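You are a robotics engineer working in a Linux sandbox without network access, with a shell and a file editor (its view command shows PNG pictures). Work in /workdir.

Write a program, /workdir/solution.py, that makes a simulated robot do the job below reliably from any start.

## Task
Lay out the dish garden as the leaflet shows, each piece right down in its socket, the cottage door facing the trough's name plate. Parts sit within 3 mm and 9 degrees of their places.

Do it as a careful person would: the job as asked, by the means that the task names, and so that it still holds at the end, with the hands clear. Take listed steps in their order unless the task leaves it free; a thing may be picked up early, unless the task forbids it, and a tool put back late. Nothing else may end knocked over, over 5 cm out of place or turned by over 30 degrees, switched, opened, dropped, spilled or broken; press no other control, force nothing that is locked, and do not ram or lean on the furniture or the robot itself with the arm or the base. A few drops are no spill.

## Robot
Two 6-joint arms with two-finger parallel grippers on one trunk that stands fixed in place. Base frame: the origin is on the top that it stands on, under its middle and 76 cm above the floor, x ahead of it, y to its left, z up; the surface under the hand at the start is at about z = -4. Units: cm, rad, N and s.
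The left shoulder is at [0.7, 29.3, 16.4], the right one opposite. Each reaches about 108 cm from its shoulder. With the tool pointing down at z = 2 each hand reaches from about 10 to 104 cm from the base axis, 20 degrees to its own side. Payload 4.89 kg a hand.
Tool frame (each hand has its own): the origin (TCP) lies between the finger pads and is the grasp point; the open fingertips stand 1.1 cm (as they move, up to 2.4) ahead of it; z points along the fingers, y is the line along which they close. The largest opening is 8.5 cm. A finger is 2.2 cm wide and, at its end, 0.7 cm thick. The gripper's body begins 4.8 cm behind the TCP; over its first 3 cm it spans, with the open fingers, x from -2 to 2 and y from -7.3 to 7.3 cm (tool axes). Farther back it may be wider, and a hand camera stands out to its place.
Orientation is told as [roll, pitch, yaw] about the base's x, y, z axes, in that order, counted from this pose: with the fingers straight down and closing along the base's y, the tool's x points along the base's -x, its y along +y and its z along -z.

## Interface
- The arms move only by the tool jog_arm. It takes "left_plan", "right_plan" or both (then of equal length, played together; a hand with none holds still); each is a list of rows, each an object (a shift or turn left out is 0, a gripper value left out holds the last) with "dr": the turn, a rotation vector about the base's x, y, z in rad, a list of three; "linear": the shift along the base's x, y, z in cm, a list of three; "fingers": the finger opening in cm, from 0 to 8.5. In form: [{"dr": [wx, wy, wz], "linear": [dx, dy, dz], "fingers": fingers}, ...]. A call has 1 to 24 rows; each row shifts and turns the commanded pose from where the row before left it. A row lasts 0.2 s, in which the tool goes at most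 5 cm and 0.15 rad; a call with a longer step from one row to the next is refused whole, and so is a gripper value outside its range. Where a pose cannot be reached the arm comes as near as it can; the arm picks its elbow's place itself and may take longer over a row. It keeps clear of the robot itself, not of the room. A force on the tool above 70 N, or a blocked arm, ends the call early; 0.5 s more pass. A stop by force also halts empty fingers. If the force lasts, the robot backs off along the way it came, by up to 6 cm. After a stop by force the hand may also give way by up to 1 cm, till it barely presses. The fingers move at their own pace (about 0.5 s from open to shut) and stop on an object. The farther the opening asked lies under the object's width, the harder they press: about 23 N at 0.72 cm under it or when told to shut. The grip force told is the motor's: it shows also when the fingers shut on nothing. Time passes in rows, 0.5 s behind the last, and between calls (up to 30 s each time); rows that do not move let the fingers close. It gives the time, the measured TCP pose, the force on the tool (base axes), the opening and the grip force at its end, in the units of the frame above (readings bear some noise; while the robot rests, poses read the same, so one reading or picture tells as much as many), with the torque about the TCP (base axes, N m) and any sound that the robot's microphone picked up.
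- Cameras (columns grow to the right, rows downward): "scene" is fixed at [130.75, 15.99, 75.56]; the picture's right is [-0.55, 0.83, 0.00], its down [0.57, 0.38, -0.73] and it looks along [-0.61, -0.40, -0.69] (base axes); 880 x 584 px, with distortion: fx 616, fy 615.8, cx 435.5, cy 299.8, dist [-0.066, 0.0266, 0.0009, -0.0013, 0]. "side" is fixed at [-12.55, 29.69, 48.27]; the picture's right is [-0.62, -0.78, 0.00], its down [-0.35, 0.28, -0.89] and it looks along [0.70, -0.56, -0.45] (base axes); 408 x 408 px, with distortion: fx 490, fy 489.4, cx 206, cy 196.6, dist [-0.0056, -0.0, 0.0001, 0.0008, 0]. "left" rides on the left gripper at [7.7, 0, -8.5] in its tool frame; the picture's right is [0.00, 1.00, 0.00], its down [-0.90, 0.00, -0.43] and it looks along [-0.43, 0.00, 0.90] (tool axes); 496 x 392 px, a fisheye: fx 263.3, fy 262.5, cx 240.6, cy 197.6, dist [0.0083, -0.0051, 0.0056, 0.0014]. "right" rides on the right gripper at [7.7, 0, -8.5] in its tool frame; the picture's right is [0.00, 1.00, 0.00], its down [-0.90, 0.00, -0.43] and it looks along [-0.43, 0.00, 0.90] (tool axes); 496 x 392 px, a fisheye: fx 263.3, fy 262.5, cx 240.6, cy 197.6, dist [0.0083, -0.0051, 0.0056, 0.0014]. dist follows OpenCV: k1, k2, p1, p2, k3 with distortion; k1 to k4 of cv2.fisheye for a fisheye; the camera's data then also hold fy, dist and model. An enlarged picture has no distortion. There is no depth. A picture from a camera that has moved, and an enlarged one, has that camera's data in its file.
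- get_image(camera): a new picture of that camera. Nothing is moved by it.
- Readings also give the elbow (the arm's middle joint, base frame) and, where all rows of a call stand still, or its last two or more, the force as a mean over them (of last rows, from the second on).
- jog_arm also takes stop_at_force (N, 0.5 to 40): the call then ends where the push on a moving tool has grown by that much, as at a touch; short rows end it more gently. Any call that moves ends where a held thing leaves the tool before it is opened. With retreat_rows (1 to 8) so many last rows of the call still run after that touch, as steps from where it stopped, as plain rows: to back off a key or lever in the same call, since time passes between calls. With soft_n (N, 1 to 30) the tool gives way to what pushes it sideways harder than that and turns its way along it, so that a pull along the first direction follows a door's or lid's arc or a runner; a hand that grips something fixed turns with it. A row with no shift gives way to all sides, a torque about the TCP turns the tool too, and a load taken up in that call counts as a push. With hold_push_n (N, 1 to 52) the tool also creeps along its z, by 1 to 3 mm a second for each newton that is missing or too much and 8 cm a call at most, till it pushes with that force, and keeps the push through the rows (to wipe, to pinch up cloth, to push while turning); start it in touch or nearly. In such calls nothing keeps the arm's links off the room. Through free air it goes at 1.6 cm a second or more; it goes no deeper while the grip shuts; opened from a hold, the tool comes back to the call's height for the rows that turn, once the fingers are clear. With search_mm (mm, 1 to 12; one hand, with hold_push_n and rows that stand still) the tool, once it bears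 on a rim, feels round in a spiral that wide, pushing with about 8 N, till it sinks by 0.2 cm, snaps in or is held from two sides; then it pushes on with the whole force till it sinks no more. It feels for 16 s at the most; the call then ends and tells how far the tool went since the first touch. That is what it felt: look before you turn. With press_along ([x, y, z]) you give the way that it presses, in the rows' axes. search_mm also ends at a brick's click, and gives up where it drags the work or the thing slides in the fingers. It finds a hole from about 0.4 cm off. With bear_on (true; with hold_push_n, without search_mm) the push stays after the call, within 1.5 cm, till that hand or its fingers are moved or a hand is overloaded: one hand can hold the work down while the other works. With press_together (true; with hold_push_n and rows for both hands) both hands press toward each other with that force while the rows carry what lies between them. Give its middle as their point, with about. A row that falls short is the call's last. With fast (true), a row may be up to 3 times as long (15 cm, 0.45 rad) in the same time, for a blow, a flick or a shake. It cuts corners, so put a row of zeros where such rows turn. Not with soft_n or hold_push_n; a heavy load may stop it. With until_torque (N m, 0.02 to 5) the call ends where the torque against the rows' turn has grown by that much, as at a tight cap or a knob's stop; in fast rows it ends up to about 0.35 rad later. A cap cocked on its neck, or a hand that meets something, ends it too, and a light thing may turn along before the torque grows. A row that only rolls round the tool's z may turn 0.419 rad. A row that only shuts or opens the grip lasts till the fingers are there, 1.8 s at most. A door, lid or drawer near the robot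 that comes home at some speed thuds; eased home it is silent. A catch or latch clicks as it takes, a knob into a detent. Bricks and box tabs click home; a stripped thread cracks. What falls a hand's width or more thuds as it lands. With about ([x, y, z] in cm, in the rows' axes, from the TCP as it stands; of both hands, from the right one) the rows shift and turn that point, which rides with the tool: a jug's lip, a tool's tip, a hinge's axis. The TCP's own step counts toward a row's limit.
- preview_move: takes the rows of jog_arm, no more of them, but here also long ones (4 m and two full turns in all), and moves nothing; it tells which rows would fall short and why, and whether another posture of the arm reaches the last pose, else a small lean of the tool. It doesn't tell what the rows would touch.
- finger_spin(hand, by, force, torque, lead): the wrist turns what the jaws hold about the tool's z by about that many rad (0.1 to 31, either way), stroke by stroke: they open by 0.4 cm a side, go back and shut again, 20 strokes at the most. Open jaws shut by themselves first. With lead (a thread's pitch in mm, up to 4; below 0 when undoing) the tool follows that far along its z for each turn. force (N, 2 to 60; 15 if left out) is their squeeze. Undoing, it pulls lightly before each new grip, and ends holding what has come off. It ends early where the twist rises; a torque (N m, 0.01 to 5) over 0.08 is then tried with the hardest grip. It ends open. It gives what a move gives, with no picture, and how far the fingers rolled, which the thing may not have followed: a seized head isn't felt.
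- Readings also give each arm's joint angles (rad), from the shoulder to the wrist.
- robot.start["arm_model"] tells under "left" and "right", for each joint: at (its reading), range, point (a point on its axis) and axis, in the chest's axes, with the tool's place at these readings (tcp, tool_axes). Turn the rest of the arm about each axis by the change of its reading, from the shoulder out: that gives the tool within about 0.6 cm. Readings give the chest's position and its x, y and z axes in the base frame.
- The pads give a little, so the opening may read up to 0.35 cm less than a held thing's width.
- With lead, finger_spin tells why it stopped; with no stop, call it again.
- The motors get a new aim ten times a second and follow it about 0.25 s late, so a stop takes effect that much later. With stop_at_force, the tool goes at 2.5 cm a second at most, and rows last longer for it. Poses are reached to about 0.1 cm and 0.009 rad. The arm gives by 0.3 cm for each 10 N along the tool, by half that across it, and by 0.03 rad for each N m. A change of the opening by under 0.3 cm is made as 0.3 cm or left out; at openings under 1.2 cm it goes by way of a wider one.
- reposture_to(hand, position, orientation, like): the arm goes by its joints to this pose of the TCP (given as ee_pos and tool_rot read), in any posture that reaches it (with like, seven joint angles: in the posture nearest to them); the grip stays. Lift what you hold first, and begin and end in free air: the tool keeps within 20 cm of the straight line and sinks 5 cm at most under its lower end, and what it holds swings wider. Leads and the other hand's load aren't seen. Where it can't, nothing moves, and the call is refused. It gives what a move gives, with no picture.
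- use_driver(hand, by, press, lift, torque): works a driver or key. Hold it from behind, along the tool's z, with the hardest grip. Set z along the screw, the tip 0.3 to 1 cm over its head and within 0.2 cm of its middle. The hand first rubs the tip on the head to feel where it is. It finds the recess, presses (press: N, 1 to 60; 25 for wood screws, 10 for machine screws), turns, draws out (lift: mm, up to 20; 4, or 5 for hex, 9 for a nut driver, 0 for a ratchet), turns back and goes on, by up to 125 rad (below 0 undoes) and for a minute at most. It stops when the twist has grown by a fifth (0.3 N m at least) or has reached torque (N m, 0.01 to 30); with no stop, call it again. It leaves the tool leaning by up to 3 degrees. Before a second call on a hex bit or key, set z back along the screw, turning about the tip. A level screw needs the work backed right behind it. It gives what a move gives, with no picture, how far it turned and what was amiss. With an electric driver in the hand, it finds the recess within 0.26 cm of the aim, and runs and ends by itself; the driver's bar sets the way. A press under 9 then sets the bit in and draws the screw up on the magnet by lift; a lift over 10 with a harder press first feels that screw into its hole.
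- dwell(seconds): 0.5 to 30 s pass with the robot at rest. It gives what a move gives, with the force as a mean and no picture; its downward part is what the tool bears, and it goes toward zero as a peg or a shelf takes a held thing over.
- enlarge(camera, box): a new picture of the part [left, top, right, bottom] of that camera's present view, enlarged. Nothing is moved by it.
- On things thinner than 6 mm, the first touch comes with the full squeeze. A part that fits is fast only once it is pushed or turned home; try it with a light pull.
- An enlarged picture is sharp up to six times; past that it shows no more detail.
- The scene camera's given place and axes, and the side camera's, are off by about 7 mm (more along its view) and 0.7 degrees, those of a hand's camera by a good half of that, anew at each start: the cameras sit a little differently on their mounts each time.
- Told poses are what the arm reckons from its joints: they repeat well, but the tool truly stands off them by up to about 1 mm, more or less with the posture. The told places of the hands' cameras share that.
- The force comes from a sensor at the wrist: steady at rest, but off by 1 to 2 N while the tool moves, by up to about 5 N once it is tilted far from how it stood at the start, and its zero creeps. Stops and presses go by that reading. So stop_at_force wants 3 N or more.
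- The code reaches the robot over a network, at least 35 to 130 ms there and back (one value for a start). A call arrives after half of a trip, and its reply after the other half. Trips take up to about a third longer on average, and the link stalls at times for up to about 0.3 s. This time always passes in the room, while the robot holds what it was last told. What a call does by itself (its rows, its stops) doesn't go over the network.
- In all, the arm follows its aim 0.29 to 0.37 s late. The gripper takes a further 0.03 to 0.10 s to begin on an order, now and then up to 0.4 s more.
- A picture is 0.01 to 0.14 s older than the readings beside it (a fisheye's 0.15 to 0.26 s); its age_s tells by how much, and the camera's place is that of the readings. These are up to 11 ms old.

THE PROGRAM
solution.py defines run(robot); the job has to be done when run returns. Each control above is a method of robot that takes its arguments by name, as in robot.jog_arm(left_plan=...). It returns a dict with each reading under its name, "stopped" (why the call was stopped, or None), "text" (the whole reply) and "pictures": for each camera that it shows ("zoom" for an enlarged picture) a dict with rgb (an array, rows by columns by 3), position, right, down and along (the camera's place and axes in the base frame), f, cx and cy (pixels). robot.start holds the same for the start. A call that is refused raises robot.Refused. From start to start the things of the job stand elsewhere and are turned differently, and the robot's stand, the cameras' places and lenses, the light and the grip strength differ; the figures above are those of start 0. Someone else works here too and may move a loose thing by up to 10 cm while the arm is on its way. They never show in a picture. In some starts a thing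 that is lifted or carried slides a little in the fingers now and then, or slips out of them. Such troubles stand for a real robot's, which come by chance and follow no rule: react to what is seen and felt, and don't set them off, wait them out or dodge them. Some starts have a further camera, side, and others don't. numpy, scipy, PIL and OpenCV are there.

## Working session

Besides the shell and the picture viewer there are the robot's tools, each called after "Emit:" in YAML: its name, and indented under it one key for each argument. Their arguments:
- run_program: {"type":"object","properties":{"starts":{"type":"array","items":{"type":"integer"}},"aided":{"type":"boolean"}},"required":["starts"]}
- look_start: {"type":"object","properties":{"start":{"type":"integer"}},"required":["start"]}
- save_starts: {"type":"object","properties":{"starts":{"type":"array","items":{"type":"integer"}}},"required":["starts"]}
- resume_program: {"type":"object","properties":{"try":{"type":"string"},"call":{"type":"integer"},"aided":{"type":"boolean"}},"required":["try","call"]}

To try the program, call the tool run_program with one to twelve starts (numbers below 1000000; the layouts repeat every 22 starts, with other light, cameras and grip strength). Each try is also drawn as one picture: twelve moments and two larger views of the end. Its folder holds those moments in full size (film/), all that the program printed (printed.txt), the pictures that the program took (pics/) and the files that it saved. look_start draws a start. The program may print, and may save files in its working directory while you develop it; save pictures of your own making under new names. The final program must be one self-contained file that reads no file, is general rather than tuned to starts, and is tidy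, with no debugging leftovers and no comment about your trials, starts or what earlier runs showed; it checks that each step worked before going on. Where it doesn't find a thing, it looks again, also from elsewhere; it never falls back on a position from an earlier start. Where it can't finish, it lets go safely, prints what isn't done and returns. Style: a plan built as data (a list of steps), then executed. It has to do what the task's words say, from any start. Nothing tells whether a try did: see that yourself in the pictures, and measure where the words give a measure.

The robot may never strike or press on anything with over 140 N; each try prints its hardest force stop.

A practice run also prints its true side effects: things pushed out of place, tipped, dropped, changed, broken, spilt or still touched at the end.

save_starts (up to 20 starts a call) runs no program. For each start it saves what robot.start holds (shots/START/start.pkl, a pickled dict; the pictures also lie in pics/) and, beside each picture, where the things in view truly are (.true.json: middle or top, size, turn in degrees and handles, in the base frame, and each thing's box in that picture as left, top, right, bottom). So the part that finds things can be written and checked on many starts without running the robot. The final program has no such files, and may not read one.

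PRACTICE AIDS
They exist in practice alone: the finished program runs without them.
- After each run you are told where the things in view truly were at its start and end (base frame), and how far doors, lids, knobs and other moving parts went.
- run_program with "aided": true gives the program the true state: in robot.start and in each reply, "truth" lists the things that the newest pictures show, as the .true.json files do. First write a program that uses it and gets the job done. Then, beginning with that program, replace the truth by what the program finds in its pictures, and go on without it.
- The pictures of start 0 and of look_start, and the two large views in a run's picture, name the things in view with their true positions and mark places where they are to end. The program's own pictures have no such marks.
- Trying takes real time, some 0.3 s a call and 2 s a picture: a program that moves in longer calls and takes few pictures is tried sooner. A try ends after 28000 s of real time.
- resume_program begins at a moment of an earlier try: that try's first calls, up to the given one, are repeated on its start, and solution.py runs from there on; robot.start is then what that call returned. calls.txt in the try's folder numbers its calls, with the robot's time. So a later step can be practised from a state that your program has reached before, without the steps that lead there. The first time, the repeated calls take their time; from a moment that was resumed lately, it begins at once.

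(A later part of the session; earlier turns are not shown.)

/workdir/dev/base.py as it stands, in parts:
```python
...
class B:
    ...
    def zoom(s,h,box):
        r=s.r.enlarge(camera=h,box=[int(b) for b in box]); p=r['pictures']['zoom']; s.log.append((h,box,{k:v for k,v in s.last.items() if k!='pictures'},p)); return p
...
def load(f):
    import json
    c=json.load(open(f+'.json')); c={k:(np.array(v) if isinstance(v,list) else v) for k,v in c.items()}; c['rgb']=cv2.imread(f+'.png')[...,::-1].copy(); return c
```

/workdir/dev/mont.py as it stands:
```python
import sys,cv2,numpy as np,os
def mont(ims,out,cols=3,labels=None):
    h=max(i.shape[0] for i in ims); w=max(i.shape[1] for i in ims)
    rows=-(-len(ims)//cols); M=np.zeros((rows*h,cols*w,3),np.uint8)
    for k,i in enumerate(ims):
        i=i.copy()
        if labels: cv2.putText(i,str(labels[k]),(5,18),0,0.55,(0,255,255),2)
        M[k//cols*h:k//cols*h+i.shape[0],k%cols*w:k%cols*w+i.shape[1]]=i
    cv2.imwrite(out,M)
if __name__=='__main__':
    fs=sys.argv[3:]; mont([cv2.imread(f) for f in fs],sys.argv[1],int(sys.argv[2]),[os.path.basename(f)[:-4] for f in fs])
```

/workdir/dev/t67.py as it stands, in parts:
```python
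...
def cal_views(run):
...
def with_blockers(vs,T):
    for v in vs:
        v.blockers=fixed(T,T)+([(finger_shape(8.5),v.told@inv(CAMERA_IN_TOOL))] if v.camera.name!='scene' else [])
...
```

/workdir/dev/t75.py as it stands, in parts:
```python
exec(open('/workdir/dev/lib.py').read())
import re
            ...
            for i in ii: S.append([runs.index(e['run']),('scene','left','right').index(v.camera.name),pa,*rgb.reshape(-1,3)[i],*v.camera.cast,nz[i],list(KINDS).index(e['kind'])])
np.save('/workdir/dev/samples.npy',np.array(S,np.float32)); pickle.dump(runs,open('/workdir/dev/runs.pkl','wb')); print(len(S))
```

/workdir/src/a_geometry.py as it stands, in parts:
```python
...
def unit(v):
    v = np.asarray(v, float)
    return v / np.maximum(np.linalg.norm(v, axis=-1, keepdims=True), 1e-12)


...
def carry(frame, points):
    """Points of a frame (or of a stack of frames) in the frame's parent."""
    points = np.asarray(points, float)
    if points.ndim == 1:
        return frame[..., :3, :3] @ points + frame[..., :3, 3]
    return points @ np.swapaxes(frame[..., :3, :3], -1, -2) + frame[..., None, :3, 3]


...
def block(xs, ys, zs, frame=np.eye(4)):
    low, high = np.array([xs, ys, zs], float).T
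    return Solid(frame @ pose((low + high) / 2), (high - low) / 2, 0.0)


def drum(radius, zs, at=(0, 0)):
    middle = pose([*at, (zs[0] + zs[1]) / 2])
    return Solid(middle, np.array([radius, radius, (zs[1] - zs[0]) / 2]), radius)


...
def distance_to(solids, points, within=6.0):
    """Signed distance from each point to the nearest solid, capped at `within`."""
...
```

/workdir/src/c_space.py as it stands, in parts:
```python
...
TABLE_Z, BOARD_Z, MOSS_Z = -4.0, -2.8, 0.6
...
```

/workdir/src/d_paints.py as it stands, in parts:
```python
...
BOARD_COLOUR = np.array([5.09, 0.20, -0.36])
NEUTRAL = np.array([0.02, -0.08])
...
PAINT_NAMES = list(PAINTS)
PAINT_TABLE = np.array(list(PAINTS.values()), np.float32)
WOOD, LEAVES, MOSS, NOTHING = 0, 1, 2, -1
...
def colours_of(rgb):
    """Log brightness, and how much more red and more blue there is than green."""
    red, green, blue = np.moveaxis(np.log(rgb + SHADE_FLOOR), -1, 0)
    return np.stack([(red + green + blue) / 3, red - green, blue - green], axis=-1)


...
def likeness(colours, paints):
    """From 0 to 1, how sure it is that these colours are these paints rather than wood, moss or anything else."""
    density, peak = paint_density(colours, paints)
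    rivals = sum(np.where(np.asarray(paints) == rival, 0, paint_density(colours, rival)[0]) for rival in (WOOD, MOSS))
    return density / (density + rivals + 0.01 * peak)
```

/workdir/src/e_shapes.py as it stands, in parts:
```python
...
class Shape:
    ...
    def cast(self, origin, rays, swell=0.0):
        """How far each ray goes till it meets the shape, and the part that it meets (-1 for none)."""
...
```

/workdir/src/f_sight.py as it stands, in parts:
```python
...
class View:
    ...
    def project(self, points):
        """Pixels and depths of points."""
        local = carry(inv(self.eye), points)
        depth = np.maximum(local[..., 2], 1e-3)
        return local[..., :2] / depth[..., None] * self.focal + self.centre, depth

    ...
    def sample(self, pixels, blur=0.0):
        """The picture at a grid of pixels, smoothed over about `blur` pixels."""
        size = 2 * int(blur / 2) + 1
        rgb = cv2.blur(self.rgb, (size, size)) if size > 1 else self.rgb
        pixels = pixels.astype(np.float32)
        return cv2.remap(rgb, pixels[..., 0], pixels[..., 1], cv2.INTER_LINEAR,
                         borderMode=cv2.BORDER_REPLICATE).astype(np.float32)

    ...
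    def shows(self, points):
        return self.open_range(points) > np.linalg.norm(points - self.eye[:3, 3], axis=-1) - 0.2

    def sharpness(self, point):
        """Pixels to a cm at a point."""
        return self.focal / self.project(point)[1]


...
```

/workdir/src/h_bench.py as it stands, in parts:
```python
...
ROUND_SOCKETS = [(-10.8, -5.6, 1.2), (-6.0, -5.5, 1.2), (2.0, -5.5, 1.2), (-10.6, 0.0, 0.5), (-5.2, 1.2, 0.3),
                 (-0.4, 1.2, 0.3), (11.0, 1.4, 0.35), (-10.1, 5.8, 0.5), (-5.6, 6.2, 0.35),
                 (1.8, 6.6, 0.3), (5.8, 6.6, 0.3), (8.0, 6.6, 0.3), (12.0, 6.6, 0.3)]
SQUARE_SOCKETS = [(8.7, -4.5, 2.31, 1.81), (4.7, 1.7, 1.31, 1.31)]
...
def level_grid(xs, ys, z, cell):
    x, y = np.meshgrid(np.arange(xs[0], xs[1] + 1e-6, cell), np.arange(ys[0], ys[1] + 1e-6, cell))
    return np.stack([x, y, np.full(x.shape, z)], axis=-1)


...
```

```bash
cd /workdir; cat > dev/t76.py <<'E'
exec(open('/workdir/dev/lib.py').read())
S=np.load('dev/samples.npy'); runs=pickle.load(open('dev/runs.pkl','rb'))
rgb=S[:,3:6]; cast=S[:,6:9]; col=colours_of(rgb)-cast; pa=S[:,2].astype(int)
clip=rgb.max(1)>250
print('run cam cast | clipped share | residual (red, blue) of plaster+white, stone+slate | mean likeness white, stone, all')
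for r,name in enumerate(runs):
    line=f'{name:14s}'
    for c in (0,2):
        m=(S[:,0]==r)&(S[:,1]==c)
        if m.sum()<100: continue
        w=m&np.isin(pa,[PAINT_NAMES.index(n) for n in('plaster','white')]); s=m&np.isin(pa,[PAINT_NAMES.index(n) for n in('stone','slate')]); a=m&(pa>2)
        f=lambda k:np.median(col[k]-PAINT_TABLE[pa[k],:3],0) if k.sum()>10 else np.zeros(3)
        L=lambda k:likeness(col[k],pa[k]).mean() if k.sum()>10 else 0
        line+=f' | {cast[m][0]} c{clip[w].mean() if w.any() else 0:.2f} {f(w)[1:]} {f(s)[1:]} L {L(w):.2f} {L(s):.2f} {L(a):.2f}'
    print(line)
E
python dev/t76.py 2>&1 | sed 's/  */ /g'
```

```text
run cam cast | clipped share | residual (red, blue) of plaster+white, stone+slate | mean likeness white, stone, all
018_start0 | [ 0.08 -0.01 0.02] c0.00 [ 0. -0.02] [ 0.01 -0.02] L 0.94 0.94 0.92 | [0.02 0.03 0. ] c0.00 [ 0.01 -0.02] [-0. -0.01] L 0.93 0.86 0.88
018_start14 | [-0.01 0.02 -0.01] c0.00 [-0.01 0. ] [-0. 0.01] L 0.94 0.94 0.90 | [-0.04 0.03 -0.01] c0.00 [-0. 0.] [-0. -0.01] L 0.87 0.90 0.87
018_start17 | [ 0.04 -0.11 0.09] c0.00 [ 0.01 -0.05] [ 0.01 -0.02] L 0.82 0.91 0.86 | [ 0.06 -0.04 0.04] c0.00 [0. 0.] [0. 0.] L 0.00 0.00 0.87
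018_start21 | [ 0.11 -0.02 0.03] c0.00 [-0.02 0.04] [0. 0.03] L 0.96 0.95 0.93 | [-0.05 0.04 -0.03] c0.02 [-0.01 0.01] [0. 0.01] L 0.78 0.84 0.81
018_start5 | [ 0.06 -0. -0.02] c0.00 [ 0.02 -0.03] [ 0.02 -0.02] L 0.86 0.92 0.88 | [ 0.08 0.01 -0.01] c0.00 [ 0.02 -0.04] [ 0.01 -0.02] L 0.89 0.88 0.86
018_start8 | [ 0.14 -0.02 0.02] c0.15 [-0. -0.01] [ 0. -0.01] L 0.97 0.95 0.90 | [ 0.04 -0.02 0.01] c0.00 [0. 0.] [0. 0.] L 0.00 0.00 0.89
020_start46 | [ 0.21 -0.06 0.07] c0.00 [ 0.05 -0.04] [ 0.05 -0.04] L 0.81 0.83 0.85 | [ 0.23 -0.07 0.06] c0.00 [ 0.03 -0.03] [ 0.04 -0.04] L 0.88 0.81 0.85
020_start48 | [ 0.05 -0.02 0.02] c0.00 [-0. -0.] [ 0.01 -0. ] L 0.96 0.94 0.93 | [-0.01 0.01 -0.02] c0.11 [-0.01 0. ] [ 0.01 -0.02] L 0.96 0.90 0.88
020_start50 | [0.17 0. 0.03] c0.09 [ 0.04 -0.05] [ 0.04 -0.04] L 0.84 0.87 0.88 | [0.13 0.01 0.02] c0.10 [ 0.03 -0.06] [ 0.02 -0.04] L 0.70 0.77 0.77
020_start53 | [ 0.13 0.02 -0.01] c0.00 [-0.04 0.07] [-0.02 0.06] L 0.96 0.95 0.92 | [-0.03 0.02 -0.02] c0.00 [-0.04 0.05] [-0.03 0.03] L 0.95 0.92 0.90
020_start54 | [ 0.2 -0.01 0.03] c0.02 [-0.01 0.04] [0.01 0.03] L 0.96 0.93 0.91 | [ 0.01 -0.02 0.04] c0.00 [-0.01 0.01] [-0.01 0.03] L 0.70 0.93 0.83
020_start55 | [-0.04 0.01 0.03] c0.00 [-0.01 0. ] [-0.01 0.01] L 0.97 0.98 0.91 | [0.05 0. 0.04] c0.00 [-0.01 -0. ] [-0.02 0.02] L 0.97 0.94 0.92
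020_start57 | [-0. -0.04 0.06] c0.00 [ 0.06 -0.08] [ 0.03 -0.05] L 0.63 0.85 0.80 | [-0.05 0.04 -0. ] c0.00 [ 0.04 -0.07] [ 0.04 -0.06] L 0.78 0.82 0.82
020_start59 | [ 0.07 0.02 -0.01] c0.00 [ 0.04 -0.05] [ 0.03 -0.04] L 0.81 0.88 0.86 | [0.04 0.01 0. ] c0.00 [ 0.03 -0.05] [ 0.01 -0.03] L 0.89 0.94 0.90
020_start60 | [ 0.07 -0.01 -0.01] c0.00 [ 0. -0.02] [-0. 0.] L 0.95 0.96 0.92 | [-0.08 0.02 -0.02] c0.00 [-0. -0.01] [ 0. -0.01] L 0.73 0.90 0.83
020_start62 | [ 0.09 -0.03 0.02] c0.00 [-0.02 0.04] [-0.01 0.03] L 0.97 0.96 0.86 | [ 0.04 0.01 -0.01] c0.00 [-0.03 0.02] [-0.02 0.02] L 0.97 0.96 0.86
020_start63 | [ 0.22 -0.02 0.06] c0.09 [ 0.01 -0.03] [ 0.02 -0.02] L 0.93 0.92 0.92 | [ 0.11 -0.05 0.04] c0.00 [ 0. -0.04] [-0.01 -0.05] L 0.63 0.76 0.77
020_start64 | [0.18 0. 0.01] c0.01 [-0.01 0.01] [-0.01 0.02] L 0.95 0.91 0.89 | [-0.03 -0.04 0.02] c0.00 [-0.01 0.01] [ 0.01 -0.02] L 0.81 0.61 0.85
024_start67 | [ 0.02 -0.09 0.09] c0.00 [ 0.05 -0.09] [ 0.04 -0.08] L 0.65 0.73 0.73 | [-0.05 -0.04 0.07] c0.00 [ 0.02 -0.08] [ 0.05 -0.08] L 0.66 0.72 0.76
024_start69 | [ 0.03 0.07 -0.01] c0.00 [ 0.03 -0.03] [ 0.02 -0.02] L 0.76 0.73 0.71 | [ 0.04 -0.01 0.04] c0.00 [ 0.02 -0.04] [ 0.02 -0.02] L 0.85 0.77 0.81
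024_start70 | [-0.01 0. 0.01] c0.05 [ 0. -0.06] [ 0.01 -0. ] L 0.69 0.80 0.77 | [ 0.18 -0.05 0.07] c0.18 [ 0.03 -0.06] [ 0.04 -0.06] L 0.68 0.62 0.81
024_start72 | [ 0.09 -0.02 0.03] c0.19 [-0.01 -0.06] [ 0.05 -0.08] L 0.55 0.66 0.72 | [-0.05 0. 0.02] c0.03 [ 0.03 -0.04] [ 0.02 -0.03] L 0.65 0.77 0.75
024_start73 | [-0.01 -0.09 0.03] c0.00 [-0. -0.01] [-0.01 0.01] L 0.95 0.94 0.92 | [ 0.04 -0.04 0.03] c0.00 [ 0.01 -0.03] [-0.02 -0.02] L 0.90 0.77 0.85
024_start75 | [ 0.26 -0.07 0.06] c0.00 [ 0.06 -0.05] [ 0.07 -0.04] L 0.81 0.77 0.82 | [ 0.07 -0.01 0.03] c0.00 [-0. -0.01] [ 0. -0.01] L 0.95 0.89 0.87
024_start76 | [0.01 0.02 0.01] c0.00 [ 0.02 -0.02] [ 0.03 -0.03] L 0.95 0.92 0.89 | [-0.08 0.01 0.03] c0.07 [-0. 0.] [ 0.03 -0.04] L 0.85 0.74 0.82
024_start77 | [ 0.03 -0.02 0. ] c0.00 [ 0.03 -0.06] [ 0.03 -0.05] L 0.84 0.92 0.87 | [-0.01 -0.02 0.01] c0.00 [ 0.02 -0.04] [ 0.01 -0.03] L 0.91 0.93 0.89
024_start78 | [-0.24 -0.01 0.01] c0.00 [ 0. -0.01] [ 0. -0.01] L 0.96 0.96 0.88 | [ 0.09 -0.02 0.02] c0.01 [-0. -0.02] [ 0. -0.02] L 0.78 0.90 0.85
024_start81 | [ 0.07 0.05 -0.02] c0.00 [-0. -0.01] [-0. 0.01] L 0.97 0.95 0.90 | [ 0.02 0.01 -0.01] c0.00 [-0.01 -0.01] [-0.02 0.01] L 0.96 0.96 0.86
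024_start84 | [ 0.05 -0.02 0.04] c0.00 [-0. -0.] [ 0.01 -0. ] L 0.94 0.95 0.85 | [-0.06 -0.01 -0.01] c0.00 [-0. -0.02] [ 0. -0.01] L 0.95 0.81 0.85
024_start85 | [ 0.02 -0. 0.03] c0.00 [ 0.01 -0.03] [ 0.02 -0.02] L 0.95 0.87 0.89 | [-0.16 0.02 0.01] c0.00 [ 0.02 -0.03] [ 0.01 -0.03] L 0.65 0.74 0.76
025_start101 | [0.12 0. 0. ] c0.00 [ 0.01 -0.01] [ 0.01 -0. ] L 0.96 0.89 0.91 | [-0.07 -0.01 -0.01] c0.00 [ 0.01 -0.04] [ 0.01 -0.03] L 0.95 0.88 0.84
025_start102 | [ 0.24 -0.09 0.08] c0.16 [ 0.04 -0.01] [ 0.06 -0.03] L 0.83 0.82 0.85 | [ 0.18 -0.01 0.05] c0.03 [-0.01 0.02] [0.01 0.01] L 0.90 0.89 0.87
025_start104 | [ 0.24 -0.06 0.05] c0.01 [0.02 0.02] [0.05 0.01] L 0.89 0.86 0.89 | [0.1 0. 0.01] c0.00 [-0.01 0. ] [ 0.01 -0.01] L 0.69 0.82 0.84
025_start105 | [ 0.05 -0.03 0.02] c0.00 [ 0.01 -0.02] [0.01 0. ] L 0.89 0.96 0.89 | [ 0.02 -0.01 0.01] c0.00 [0. 0.] [0. 0.] L 0.00 0.00 0.84
025_start107 | [-0.06 -0.04 0.07] c0.00 [ 0.05 -0.08] [ 0.05 -0.08] L 0.64 0.70 0.71 | [-0.1 -0.03 0.03] c0.00 [ 0.04 -0.09] [ 0.02 -0.05] L 0.57 0.71 0.72
025_start108 | [0.06 0. 0.02] c0.00 [ 0.01 -0.02] [ 0. -0.01] L 0.97 0.97 0.91 | [0.11 0.02 0.03] c0.13 [-0. -0.01] [-0.01 -0.02] L 0.73 0.82 0.81
025_start109 | [ 0.16 -0.01 0.01] c0.03 [ 0.01 -0.02] [ 0.03 -0.02] L 0.95 0.89 0.91 | [ 0.09 -0.05 0.03] c0.00 [ 0.03 -0.04] [ 0.03 -0.04] L 0.67 0.80 0.78
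025_start88 | [-0.06 -0. 0.02] c0.00 [ 0.03 -0.08] [ 0.05 -0.07] L 0.56 0.57 0.67 | [-0.07 -0.03 0.03] c0.07 [ 0.02 -0.04] [ 0.01 -0.03] L 0.82 0.79 0.83
025_start90 | [ 0.23 -0.04 -0.01] c0.10 [ 0.08 -0.06] [ 0.09 -0.05] L 0.60 0.67 0.75 | [ 0.18 0.02 -0.01] c0.09 [ 0.03 -0.03] [ 0.04 -0.04] L 0.74 0.73 0.81
025_start93 | [ 0.08 -0.02 0. ] c0.01 [ 0.06 -0.09] [ 0.05 -0.05] L 0.60 0.83 0.73 | [ 0.02 -0.04 0.03] c0.08 [ 0.05 -0.1 ] [ 0.05 -0.08] L 0.60 0.65 0.71
025_start94 | [ 0.06 0.02 -0.01] c0.01 [ 0. -0.] [ 0. -0.] L 0.96 0.91 0.92 | [-0.03 0.04 -0.04] c0.00 [ 0.01 -0.01] [-0.01 -0. ] L 0.93 0.91 0.85
025_start96 | [ 0.33 -0.15 0.05] c0.65 [ 0.08 -0.01] [ 0.16 -0.04] L 0.23 0.06 0.39 | [ 0.2 -0.05 0.04] c0.26 [ 0.17 -0.26] [ 0.05 -0.07] L 0.40 0.56 0.69
```

```bash
cd /workdir; cat > dev/t77.py <<'E'
exec(open('/workdir/dev/lib.py').read())
S=np.load('dev/samples.npy'); runs=pickle.load(open('dev/runs.pkl','rb'))
rgb=S[:,3:6]; cast=S[:,6:9]; col=colours_of(rgb)-cast; pa=S[:,2].astype(int)
way=unit(np.array([0.25,-0.41])-NEUTRAL)
warm=(col[:,1:]-NEUTRAL)@way; hue=(col[:,1:]-NEUTRAL)@np.array([-way[1],way[0]])
tiles=[]
COL={-1:(0,120,200),PAINT_NAMES.index('plaster'):(255,255,255),PAINT_NAMES.index('white'):(255,200,255),PAINT_NAMES.index('stone'):(0,255,0),PAINT_NAMES.index('slate'):(255,120,0)}
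for name in sys.argv[1:]:
  for cams in ((0,),(1,2)):
    r=[i for i,n in enumerate(runs) if n.endswith('start'+name)][0]
    im=np.zeros((300,400,3),np.uint8)
    for w in (0,.2,.4,.6): cv2.line(im,(0,int(280-w*400)),(400,int(280-w*400)),(50,50,50))
    for l in (3,4,5): cv2.line(im,(int((l-2.5)*125),0),(int((l-2.5)*125),300),(50,50,50))
    for p,c in COL.items():
        m=np.flatnonzero((S[:,0]==r)&(pa==p)&np.isin(S[:,1],cams))
        for i in m[:900]: cv2.circle(im,(int((col[i,0]-2.5)*125),int(280-warm[i]*400)),1,(0,0,255) if rgb[i].max()>250 else c,-1)
    cv2.putText(im,name+(' scene' if cams==(0,) else ' hands'),(5,15),0,.5,(255,255,255)); tiles.append(im)
while len(tiles)%4: tiles.append(np.zeros_like(tiles[0]))
cv2.imwrite('v/a.png',np.vstack([np.hstack(tiles[i:i+4]) for i in range(0,len(tiles),4)]))
E
python dev/t77.py 96 107 93 88 53 48 90 67
```

```text
(no output)
```

View /workdir/v/a.png

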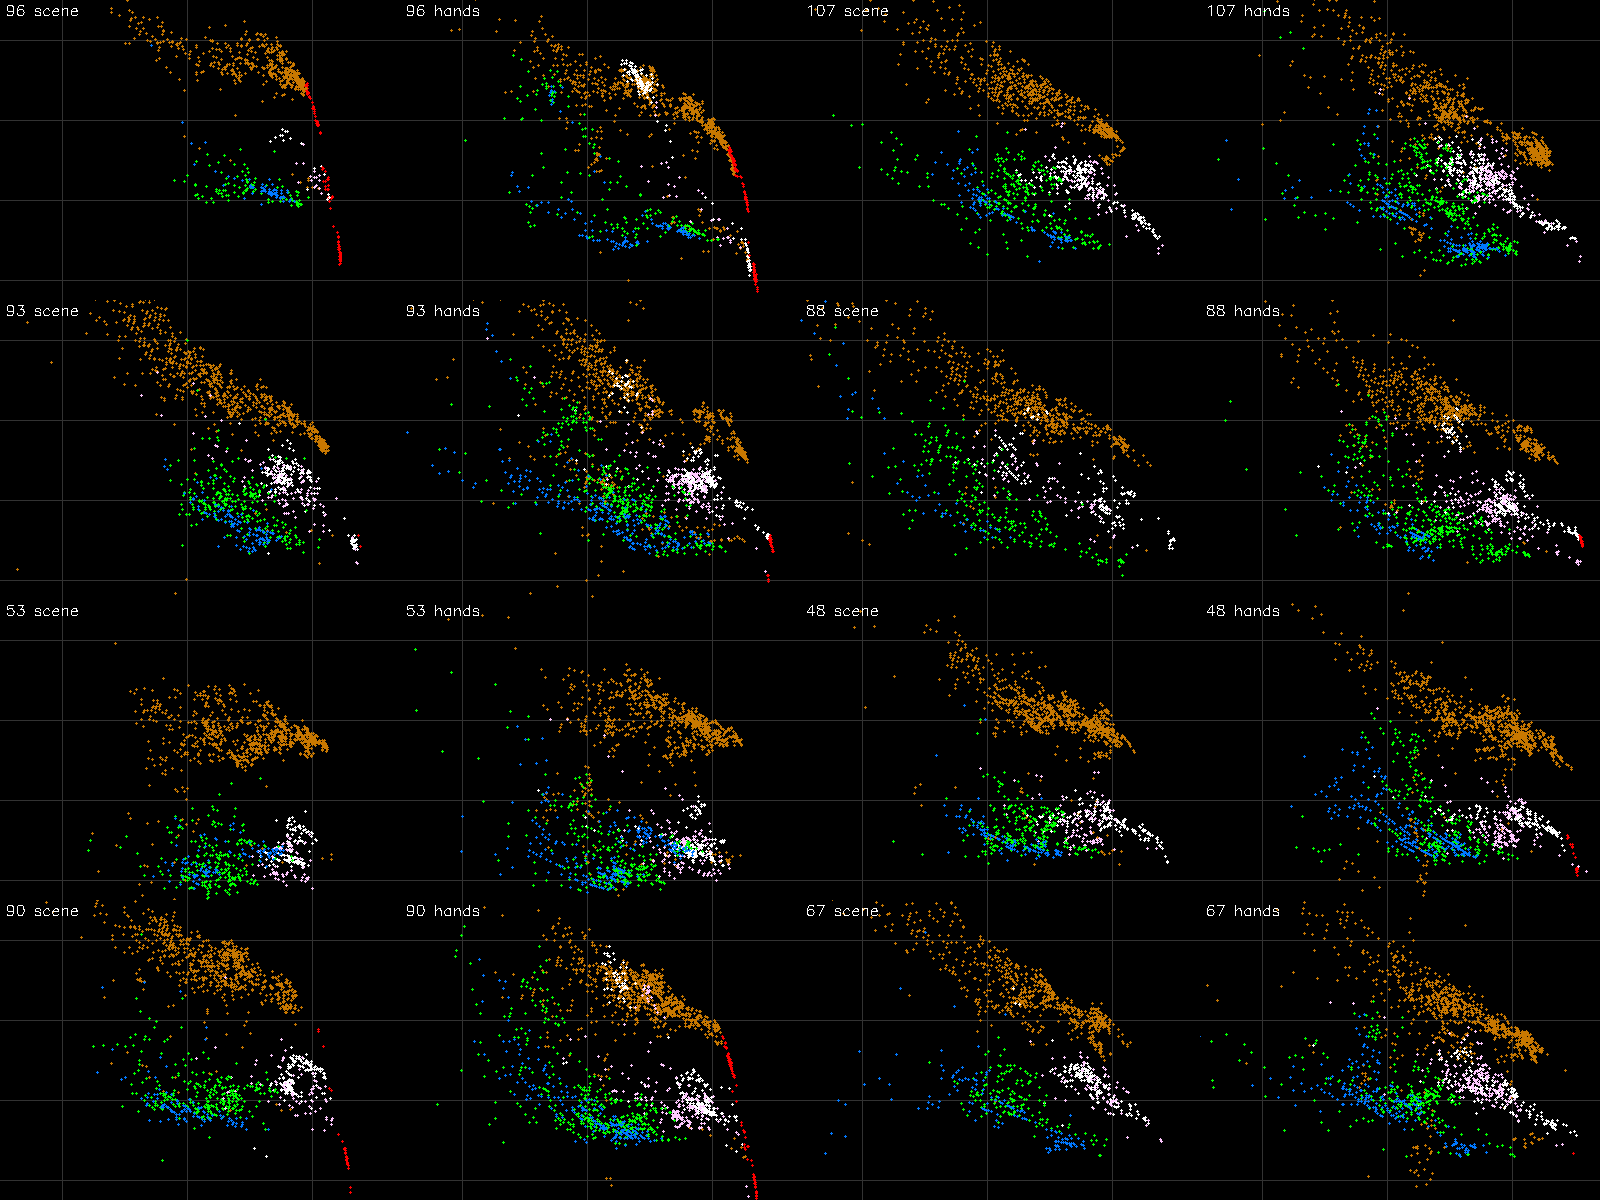

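```bash
cd /workdir; cat dev/t68.py; ls runs/025_start96/pics | head -30; head -5 runs/025_start96/calls.txt; grep -n "def around" -A8 src/a_geometry.py; grep -n "BOARD_X\|TABLE_X\|TROUGH_X" src/c_space.py | head
```

```text
import sys; a=sys.argv[1:]; sys.argv=sys.argv[:1]; __name__='x'
exec(open('/workdir/dev/t67.py').read())
for run in [r[5:] for t in a for r in sorted(glob.glob(f'runs/{t}*'))]:
    vs,cams=cal_views(run); T=find_trough(vs[0]); vs=vs[1:]; with_blockers(vs,T); t0=time.time(); out=[]
    for part in (vs[:5],vs,vs):
        old={n:c.mount.copy() for n,c in cams.items()}; T=calibrate(T,part)
        if len(part)>5:
            e=T[:2,3]-O[:2]; e-=np.round(e/5)*5
            out.append(f"{e} {yaw_of(T)/DEG:.2f} min here {min(edges_borne_out(RINGS,T,v).mean() for v in part):.2f} R {cams['right'].mount[:3,3]}")
    print(run,len(vs),*out,f'{time.time()-t0:.0f}s',sep=' | ',flush=True)
000_left.json
000_left.png
000_right.json
000_right.png
000_scene.json
000_scene.png
000_side.json
000_side.png
001_zoom.json
001_zoom.png
005_zoom.json
005_zoom.png
008_zoom.json
008_zoom.png
010_zoom.json
010_zoom.png
013_zoom.json
013_zoom.png
015_zoom.json
015_zoom.png
024_zoom.json
024_zoom.png
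027_zoom.json
027_zoom.png
029_zoom.json
029_zoom.png
032_zoom.json
032_zoom.png
036_zoom.json
036_zoom.png
1 0.1 s enlarge
2 5.8 s jog_arm
3 7.1 s jog_arm
4 7.1 s enlarge
5 11.4 s jog_arm
105:def around(spot, radius):
106-    """Points that span a ball."""
107-    return spot + radius * unit([[i, j, k] for i in (-1, 0, 1) for j in (-1, 0, 1) for k in (-1, 0, 1)])
108-
109-
110-def direction(azimuth, elevation):
111-    return spin(azimuth * DEG * Z) @ spin(-elevation * DEG * Y) @ X
112-
113-
6:TABLE_X, TABLE_Y = (-58.4, 32.1), (-37.0, 43.4)
7:BOARD_X, BOARD_Y = (-52.2, 26.5), (-15.9, 15.9)
8:TROUGH_X, TROUGH_Y, TROUGH_TOP = (-13.9, 13.9), (-9.4, 9.4), 1.0
22:CLUTTER = block(TABLE_X, TABLE_Y, (-80, CLUTTER_TOP))
23:OVER_TABLE = block((TABLE_X[0] + 2, TABLE_X[1] - 2), (TABLE_Y[0], TABLE_Y[1] - 4), (-80, 20))
```

```bash
cd /workdir; cat dev/t67.py; grep -n "glaze" src/*.py; python - <<'E'
import cv2,numpy as np,glob
fs=sorted(glob.glob('/workdir/runs/025_start96/pics/*zoom.png'))[:10]
ims=[cv2.imread(f) for f in fs]
ims=[cv2.resize(i,(320,300)) for i in ims]
cv2.imwrite('/workdir/v/a.png',np.vstack([np.hstack(ims[:5]),np.hstack(ims[5:])]))
E
```

```text
exec(open('/workdir/dev/lib.py').read())
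def cal_views(run):
    ns=sorted(int(f[-12:-9]) for f in glob.glob(f'runs/{run}/pics/*_zoom.png'))[:12]
    cams={n:Camera(n) for n in ('scene','left','right')}; out=[]; seen_scene=0
    for n in ns:
        p=json.load(open(f'runs/{run}/pics/{n:03d}_zoom.json'))
        name='scene' if p['position'][2]>55 else ('left' if seen_scene<2 else 'right')
        if name=='scene':
            seen_scene+=1
            if seen_scene==3: break
        out.append(pic_view(run,n,cams[name],[]))
    return out,cams
def with_blockers(vs,T):
    for v in vs:
        v.blockers=fixed(T,T)+([(finger_shape(8.5),v.told@inv(CAMERA_IN_TOOL))] if v.camera.name!='scene' else [])
def report(T,vs):
    for v in vs:
        f,s=level_fit(RINGS,T,v,0.02); print('   ',v.camera.name,'share %.2f'%s,(f-T)[:3,3],'yaw %.2f'%((yaw_of(f)-yaw_of(T))/DEG),'here %.2f'%edges_borne_out(RINGS,T,v).mean())
if __name__=='__main__':
  for run in sys.argv[1:]:
    vs,cams=cal_views(run); T=find_trough(vs[0]); vs=vs[1:]; with_blockers(vs,T)
    for part in (vs[:5],vs,vs,vs):
        T=calibrate(T,part); print(run,T[:2,3],'yaw %.2f'%(yaw_of(T)/DEG),[(n,c.mount[:3,3],turn_of(c.mount[:3,:3])/DEG) for n,c in cams.items()]); report(T,part)
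src/d_paints.py:11:    "glaze": (4.5, -0.10, 0.05, 0.20, 0.15),
```

View /workdir/v/a.png

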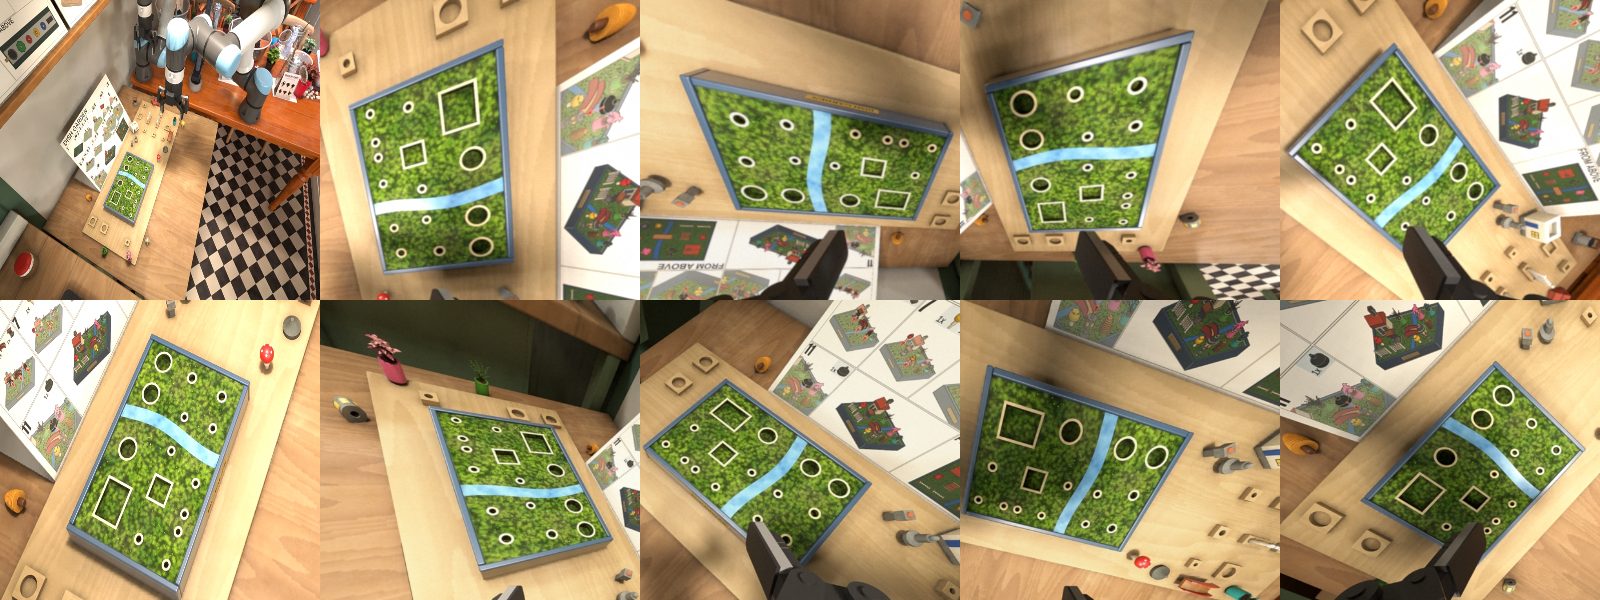

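```bash
cd /workdir; cat > dev/t78.py <<'E'
import sys; sys.argv=sys.argv[:1]; __name__='x'
exec(open('/workdir/dev/t67.py').read())
runs=pickle.load(open('dev/runs.pkl','rb')); out={}
for run in runs:
    vs,cams=cal_views(run); vs=vs[1:]
    T=None
    for f in sorted(glob.glob(f'runs/{run}/n0*.pkl'))[:12]:
        d=pickle.load(open(f,'rb'))
        if T is None: T=d.get('room',d['trough'])
        for v in d['views']: cams[v['cam']].mount=v['mount']
    with_blockers(vs,T)
    board=np.vstack([level_grid((-25,24),(11,15),BOARD_Z,.5).reshape(-1,3),level_grid((-22,-16),(-14,11),BOARD_Z,.5).reshape(-1,3)])
    g=level_grid((-12,12),(-8,8),MOSS_Z,.5).reshape(-1,3)
    so=[drum(r,(-9,9),(x,y)) for x,y,r in ROUND_SOCKETS]+[block((x-a,x+a),(y-b,y+b),(-9,9)) for x,y,a,b in SQUARE_SOCKETS]
    moss=g[(distance_to(so,g,2.)>.9)&(np.abs(g[:,0]+2.8)>2)]
    table=level_grid((-25,24),(18,26),TABLE_Z,.5).reshape(-1,3)
    for n,c in cams.items():
        for name,pts in (('board',board),('moss',moss),('table',table)):
            P=carry(T,pts); s=[v.sample(v.project(P)[0][None],.3*v.sharpness(T[:3,3]))[0][v.shows(P+.1*Z)] for v in vs if v.camera is c]
            out[run,n,name]=np.vstack(s) if s else np.zeros((0,3))
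pickle.dump(out,open('dev/refs.pkl','wb'))
for run in runs[-12:]:
    for n in ('scene','right'): print(run,n,*[f"{k} {len(out[run,n,k])} {np.median(out[run,n,k],0).round()}" for k in('board','moss','table')],(out[run,n,'board'][:,0]>250).mean().round(2))
E
time python dev/t78.py 2>&1 | tail -30
```

```text
025_start101 scene board 1228 [232. 188. 130.] moss 807 [ 94. 116.  41.] table 699 [202. 151. 101.] 0.03
025_start101 right board 4418 [191. 157. 107.] moss 3148 [72. 90. 30.] table 2101 [172. 131.  86.] 0.0
025_start102 scene board 1312 [241. 214. 159.] moss 807 [108. 136.  49.] table 625 [227. 179. 128.] 0.0
025_start102 right board 3610 [240. 199. 144.] moss 3204 [ 97. 120.  44.] table 1502 [228. 174. 124.] 0.18
025_start104 scene board 1264 [248. 216. 157.] moss 807 [109. 135.  48.] table 738 [225. 172. 118.] 0.26
025_start104 right board 4390 [227. 185. 129.] moss 3142 [ 90. 108.  36.] table 2247 [215. 159. 107.] 0.19
025_start105 scene board 1287 [212. 177. 124.] moss 807 [ 86. 109.  38.] table 689 [189. 145.  98.] 0.0
025_start105 right board 4377 [208. 170. 118.] moss 3111 [78. 97. 32.] table 2647 [190. 143.  96.] 0.0
025_start107 scene board 1274 [183. 155. 115.] moss 807 [72. 94. 33.] table 849 [160. 126.  90.] 0.0
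025_start107 right board 3465 [179. 151. 108.] moss 3219 [70. 91. 31.] table 1978 [174. 135.  94.] 0.0
025_start108 scene board 1264 [217. 176. 125.] moss 807 [ 89. 110.  38.] table 814 [191. 142.  96.] 0.0
025_start108 right board 4429 [231. 185. 131.] moss 3159 [ 88. 105.  37.] table 2050 [204. 148. 101.] 0.15
025_start109 scene board 1226 [239. 198. 138.] moss 807 [101. 124.  43.] table 807 [215. 160. 107.] 0.03
025_start109 right board 4517 [214. 184. 130.] moss 3159 [ 81. 103.  35.] table 2201 [194. 152. 103.] 0.0
025_start88 scene board 1214 [193. 156. 109.] moss 807 [ 85. 106.  37.] table 842 [178. 134.  92.] 0.0
025_start88 right board 3713 [190. 155. 109.] moss 3219 [ 77. 100.  35.] table 1643 [174. 136.  96.] 0.06
025_start90 scene board 1236 [255. 216. 147.] moss 807 [113. 134.  44.] table 827 [236. 173. 112.] 0.83
025_start90 right board 3793 [250. 200. 137.] moss 3221 [100. 119.  40.] table 1741 [234. 171. 114.] 0.5
025_start93 scene board 1285 [220. 184. 128.] moss 807 [ 91. 114.  39.] table 762 [196. 149. 100.] 0.0
025_start93 right board 4473 [201. 171. 122.] moss 3155 [ 80. 104.  36.] table 2158 [169. 131.  89.] 0.0
025_start94 scene board 1293 [223. 177. 120.] moss 807 [ 91. 110.  38.] table 673 [195. 143.  94.] 0.0
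025_start94 right board 3494 [207. 162. 107.] moss 3200 [80. 96. 31.] table 1433 [196. 143.  92.] 0.05
025_start96 scene board 1274 [255. 243. 176.] moss 807 [128. 154.  55.] table 769 [254. 199. 138.] 0.93
025_start96 right board 4569 [242. 207. 148.] moss 3097 [ 95. 118.  41.] table 2732 [224. 172. 119.] 0.19
real	0m13.948s
user	0m12.287s
sys	0m0.624s
```

```bash
cd /workdir; cat > dev/t79.py <<'E'
exec(open('/workdir/dev/lib.py').read())
S=np.load('dev/samples.npy'); runs=pickle.load(open('dev/runs.pkl','rb')); R=pickle.load(open('dev/refs.pkl','rb'))
rgb=S[:,3:6]; pa=S[:,2].astype(int); grp=(S[:,0]*3+S[:,1]).astype(int); CN=('scene','left','right')
G=np.unique(grp); G=[g for g in G if (grp==g).sum()>500]
raw=colours_of(rgb); ok=(rgb.max(1)<250)&np.isin(grp,G)
ref={k:np.zeros((len(runs)*3,3)) for k in('board','moss','table')}; clipb=np.zeros(len(runs)*3)
for g in G:
    for k in ref: ref[k][g]=np.median(colours_of(R[runs[g//3],CN[g%3],k]),0)
    clipb[g]=(R[runs[g//3],CN[g%3],'board'][:,0]>250).mean()
if __name__=='__main__':
  # alternate: per-paint line (colour against light), per-group cast
  cast=ref['board']-BOARD_COLOUR; P=[p for p in np.unique(pa) if p!=LEAVES and (pa==p).sum()>200]
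  for it in range(6):
    col=raw-cast[grp]; res=np.zeros((len(S),2)); W=np.zeros((len(S),2)); tab={}
    for p in P:
        m=ok&(pa==p); l=col[m,0]; l0=np.median(l); A=np.c_[np.ones(m.sum()),l-l0]; w=np.ones(m.sum())
        for _ in range(5):
            c=np.linalg.lstsq(A*w[:,None],col[m,1:]*w[:,None],rcond=None)[0]; r=col[m,1:]-A@c; s=1.48*np.median(np.abs(r),0); w=1/np.sqrt(1+((r/s)**2).sum(1)/4)
        res[m]=r; W[m]=w[:,None]**2/(s**2+.02**2); tab[p]=(l0,c,s,l.std())
    for g in G:
        m=grp==g; cast[g,1:]+=(res[m]*W[m]).sum(0)/W[m].sum(0)
    cast[:,1:]-=(cast[G]-(ref['board'][G]-BOARD_COLOUR))[:,1:].mean(0)
  for p,(l0,c,s,sl) in tab.items(): print(f"{PAINT_NAMES[p] if p>=0 else 'bg':8s} n{(pa==p).sum():6d} l {l0:.2f}±{sl:.2f}",c[0],'slope',c[1],'spread',s)
  pickle.dump(cast,open('dev/ideal.pkl','wb'))
  for k in ref:
    d=(cast-ref[k])[G]; u=clipb[G]<.3
    print(k,'mean',-d[u].mean(0),'sd',d[u].std(0),'clipped',(d[~u]-d[u].mean(0)).round(2).tolist())
  for combo in ((.5,.5,0),(.33,.33,.33),(0,.5,.5)):
    d=(cast-sum(w*ref[k] for w,k in zip(combo,ref)))[G]; print(combo,d[u].std(0),(d[~u]-d[u].mean(0)).round(2).tolist())
E
time python dev/t79.py 2>&1 | tail -40
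```

```text
bg       n 96668 l 4.36±0.56 [ 0.3  -0.44] slope [-0.11  0.11] spread [0.04 0.04]
plaster  n 14922 l 4.83±0.28 [ 0.12 -0.23] slope [-0.06  0.1 ] spread [0.02 0.03]
recess   n  5789 l 4.51±0.45 [ 0.12 -0.24] slope [-0.04  0.09] spread [0.02 0.03]
white    n  9192 l 4.77±0.26 [ 0.13 -0.2 ] slope [-0.07  0.11] spread [0.03 0.04]
stem     n  2263 l 4.72±0.31 [ 0.15 -0.25] slope [-0.09  0.14] spread [0.03 0.04]
stone    n 21710 l 4.21±0.38 [ 0.11 -0.19] slope [-0.04  0.07] spread [0.03 0.04]
slate    n 10618 l 4.07±0.43 [ 0.07 -0.2 ] slope [-0.06  0.07] spread [0.03 0.03]
blue     n  1753 l 3.89±0.21 [-0.45  0.4 ] slope [ 0.65 -0.26] spread [0.16 0.07]
amber    n  1390 l 4.41±0.40 [ 0.25 -0.85] slope [-0.16  0.37] spread [0.05 0.18]
panes    n  1616 l 4.18±0.52 [ 0.28 -0.96] slope [-0.07  0.04] spread [0.12 0.7 ]
brick    n 10047 l 4.05±0.39 [ 0.83 -0.39] slope [-0.06  0.08] spread [0.05 0.06]
flue     n  1168 l 3.20±0.74 [ 0.83 -0.27] slope [-0.26 -0.02] spread [0.14 0.11]
clay     n  1206 l 4.26±0.53 [ 0.67 -0.55] slope [-0.08  0.05] spread [0.04 0.05]
red      n  4212 l 3.83±0.54 [ 1.44 -0.36] slope [-0.56  0.2 ] spread [0.25 0.12]
yellow   n  4189 l 4.09±0.49 [ 0.35 -2.09] slope [-0.11  1.24] spread [0.03 0.57]
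timber   n  7728 l 3.97±0.46 [ 0.44 -0.43] slope [-0.15  0.26] spread [0.06 0.11]
water    n  1113 l 2.99±0.46 [-0.39  0.18] slope [ 0.5  -0.29] spread [0.17 0.08]
deck     n  6272 l 4.01±0.53 [ 0.46 -0.59] slope [-0.14  0.22] spread [0.04 0.1 ]
rail     n  7488 l 3.79±0.49 [ 1.15 -0.48] slope [-0.26  0.29] spread [0.12 0.11]
soil     n  2823 l 3.38±0.48 [ 0.49 -0.59] slope [-0.05  0.21] spread [0.08 0.14]
straw    n  6199 l 4.14±0.41 [ 0.51 -1.16] slope [-0.11  0.31] spread [0.03 0.12]
lime     n  5805 l 3.84±0.40 [-0.51 -1.26] slope [-0.05  0.18] spread [0.09 0.09]
pink     n  5156 l 4.36±0.42 [0.85 0.21] slope [-0.12  0.09] spread [0.05 0.05]
teal     n  4376 l 4.13±0.28 [-0.89 -0.16] slope [-0.15  0.12] spread [0.14 0.05]
board mean [ 5.09  0.2  -0.36] sd [0.   0.01 0.02] clipped [[-0.0, 0.02, -0.01], [-0.0, 0.01, -0.02], [-0.0, -0.01, 0.04], [-0.0, -0.0, -0.0], [-0.0, -0.02, 0.03], [-0.0, 0.01, -0.01], [-0.0, 0.04, -0.03], [-0.0, -0.0, -0.0], [-0.0, 0.01, 0.01], [-0.0, 0.07, -0.04], [-0.0, 0.03, -0.01], [-0.0, 0.15, -0.04], [-0.0, 0.02, -0.02]]
moss mean [ 4.26 -0.2  -1.02] sd [0.05 0.02 0.02] clipped [[0.06, -0.0, -0.01], [-0.0, -0.0, -0.03], [-0.05, -0.05, 0.04], [-0.01, -0.02, -0.01], [0.01, -0.02, 0.01], [0.03, 0.0, -0.03], [-0.03, -0.03, -0.01], [-0.02, -0.01, -0.0], [-0.03, -0.01, 0.0], [-0.02, -0.01, -0.02], [0.03, 0.0, -0.01], [-0.07, -0.02, -0.03], [-0.09, -0.01, -0.02]]
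table mean [ 4.91  0.29 -0.39] sd [0.05 0.01 0.02] clipped [[0.01, 0.0, -0.01], [0.02, 0.0, -0.01], [-0.05, -0.02, 0.04], [-0.0, -0.01, -0.01], [0.01, -0.01, 0.02], [-0.07, 0.01, -0.01], [-0.0, 0.01, -0.01], [0.08, -0.01, -0.01], [0.07, -0.0, 0.01], [0.01, 0.02, -0.02], [-0.04, 0.02, -0.02], [-0.03, 0.04, -0.03], [-0.04, 0.01, -0.02]]
(0.5, 0.5, 0) [0.02 0.01 0.02] [[0.03, 0.01, -0.01], [-0.0, 0.0, -0.02], [-0.03, -0.03, 0.04], [-0.01, -0.01, -0.01], [0.0, -0.02, 0.02], [0.01, 0.0, -0.02], [-0.01, 0.01, -0.02], [-0.01, -0.01, -0.0], [-0.01, -0.0, 0.01], [-0.01, 0.03, -0.03], [0.01, 0.01, -0.01], [-0.04, 0.06, -0.04], [-0.05, 0.01, -0.02]]
(0.33, 0.33, 0.33) [0.02 0.01 0.02] [[0.03, 0.01, -0.01], [0.01, 0.0, -0.02], [-0.03, -0.03, 0.04], [-0.0, -0.01, -0.01], [0.01, -0.02, 0.02], [-0.01, 0.0, -0.02], [-0.01, 0.01, -0.02], [0.02, -0.01, -0.01], [0.02, -0.0, 0.01], [-0.0, 0.03, -0.03], [-0.0, 0.02, -0.01], [-0.03, 0.06, -0.03], [-0.04, 0.01, -0.02]]
(0, 0.5, 0.5) [0.03 0.01 0.02] [[0.04, -0.0, -0.01], [0.01, -0.0, -0.02], [-0.05, -0.03, 0.04], [-0.01, -0.01, -0.01], [0.01, -0.02, 0.01], [-0.02, 0.0, -0.02], [-0.02, -0.01, -0.01], [0.03, -0.01, -0.01], [0.02, -0.01, 0.01], [-0.01, 0.0, -0.02], [-0.01, 0.01, -0.01], [-0.05, 0.01, -0.03], [-0.07, 0.0, -0.02]]
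real	0m7.320s
user	0m7.199s
sys	0m0.113s
```

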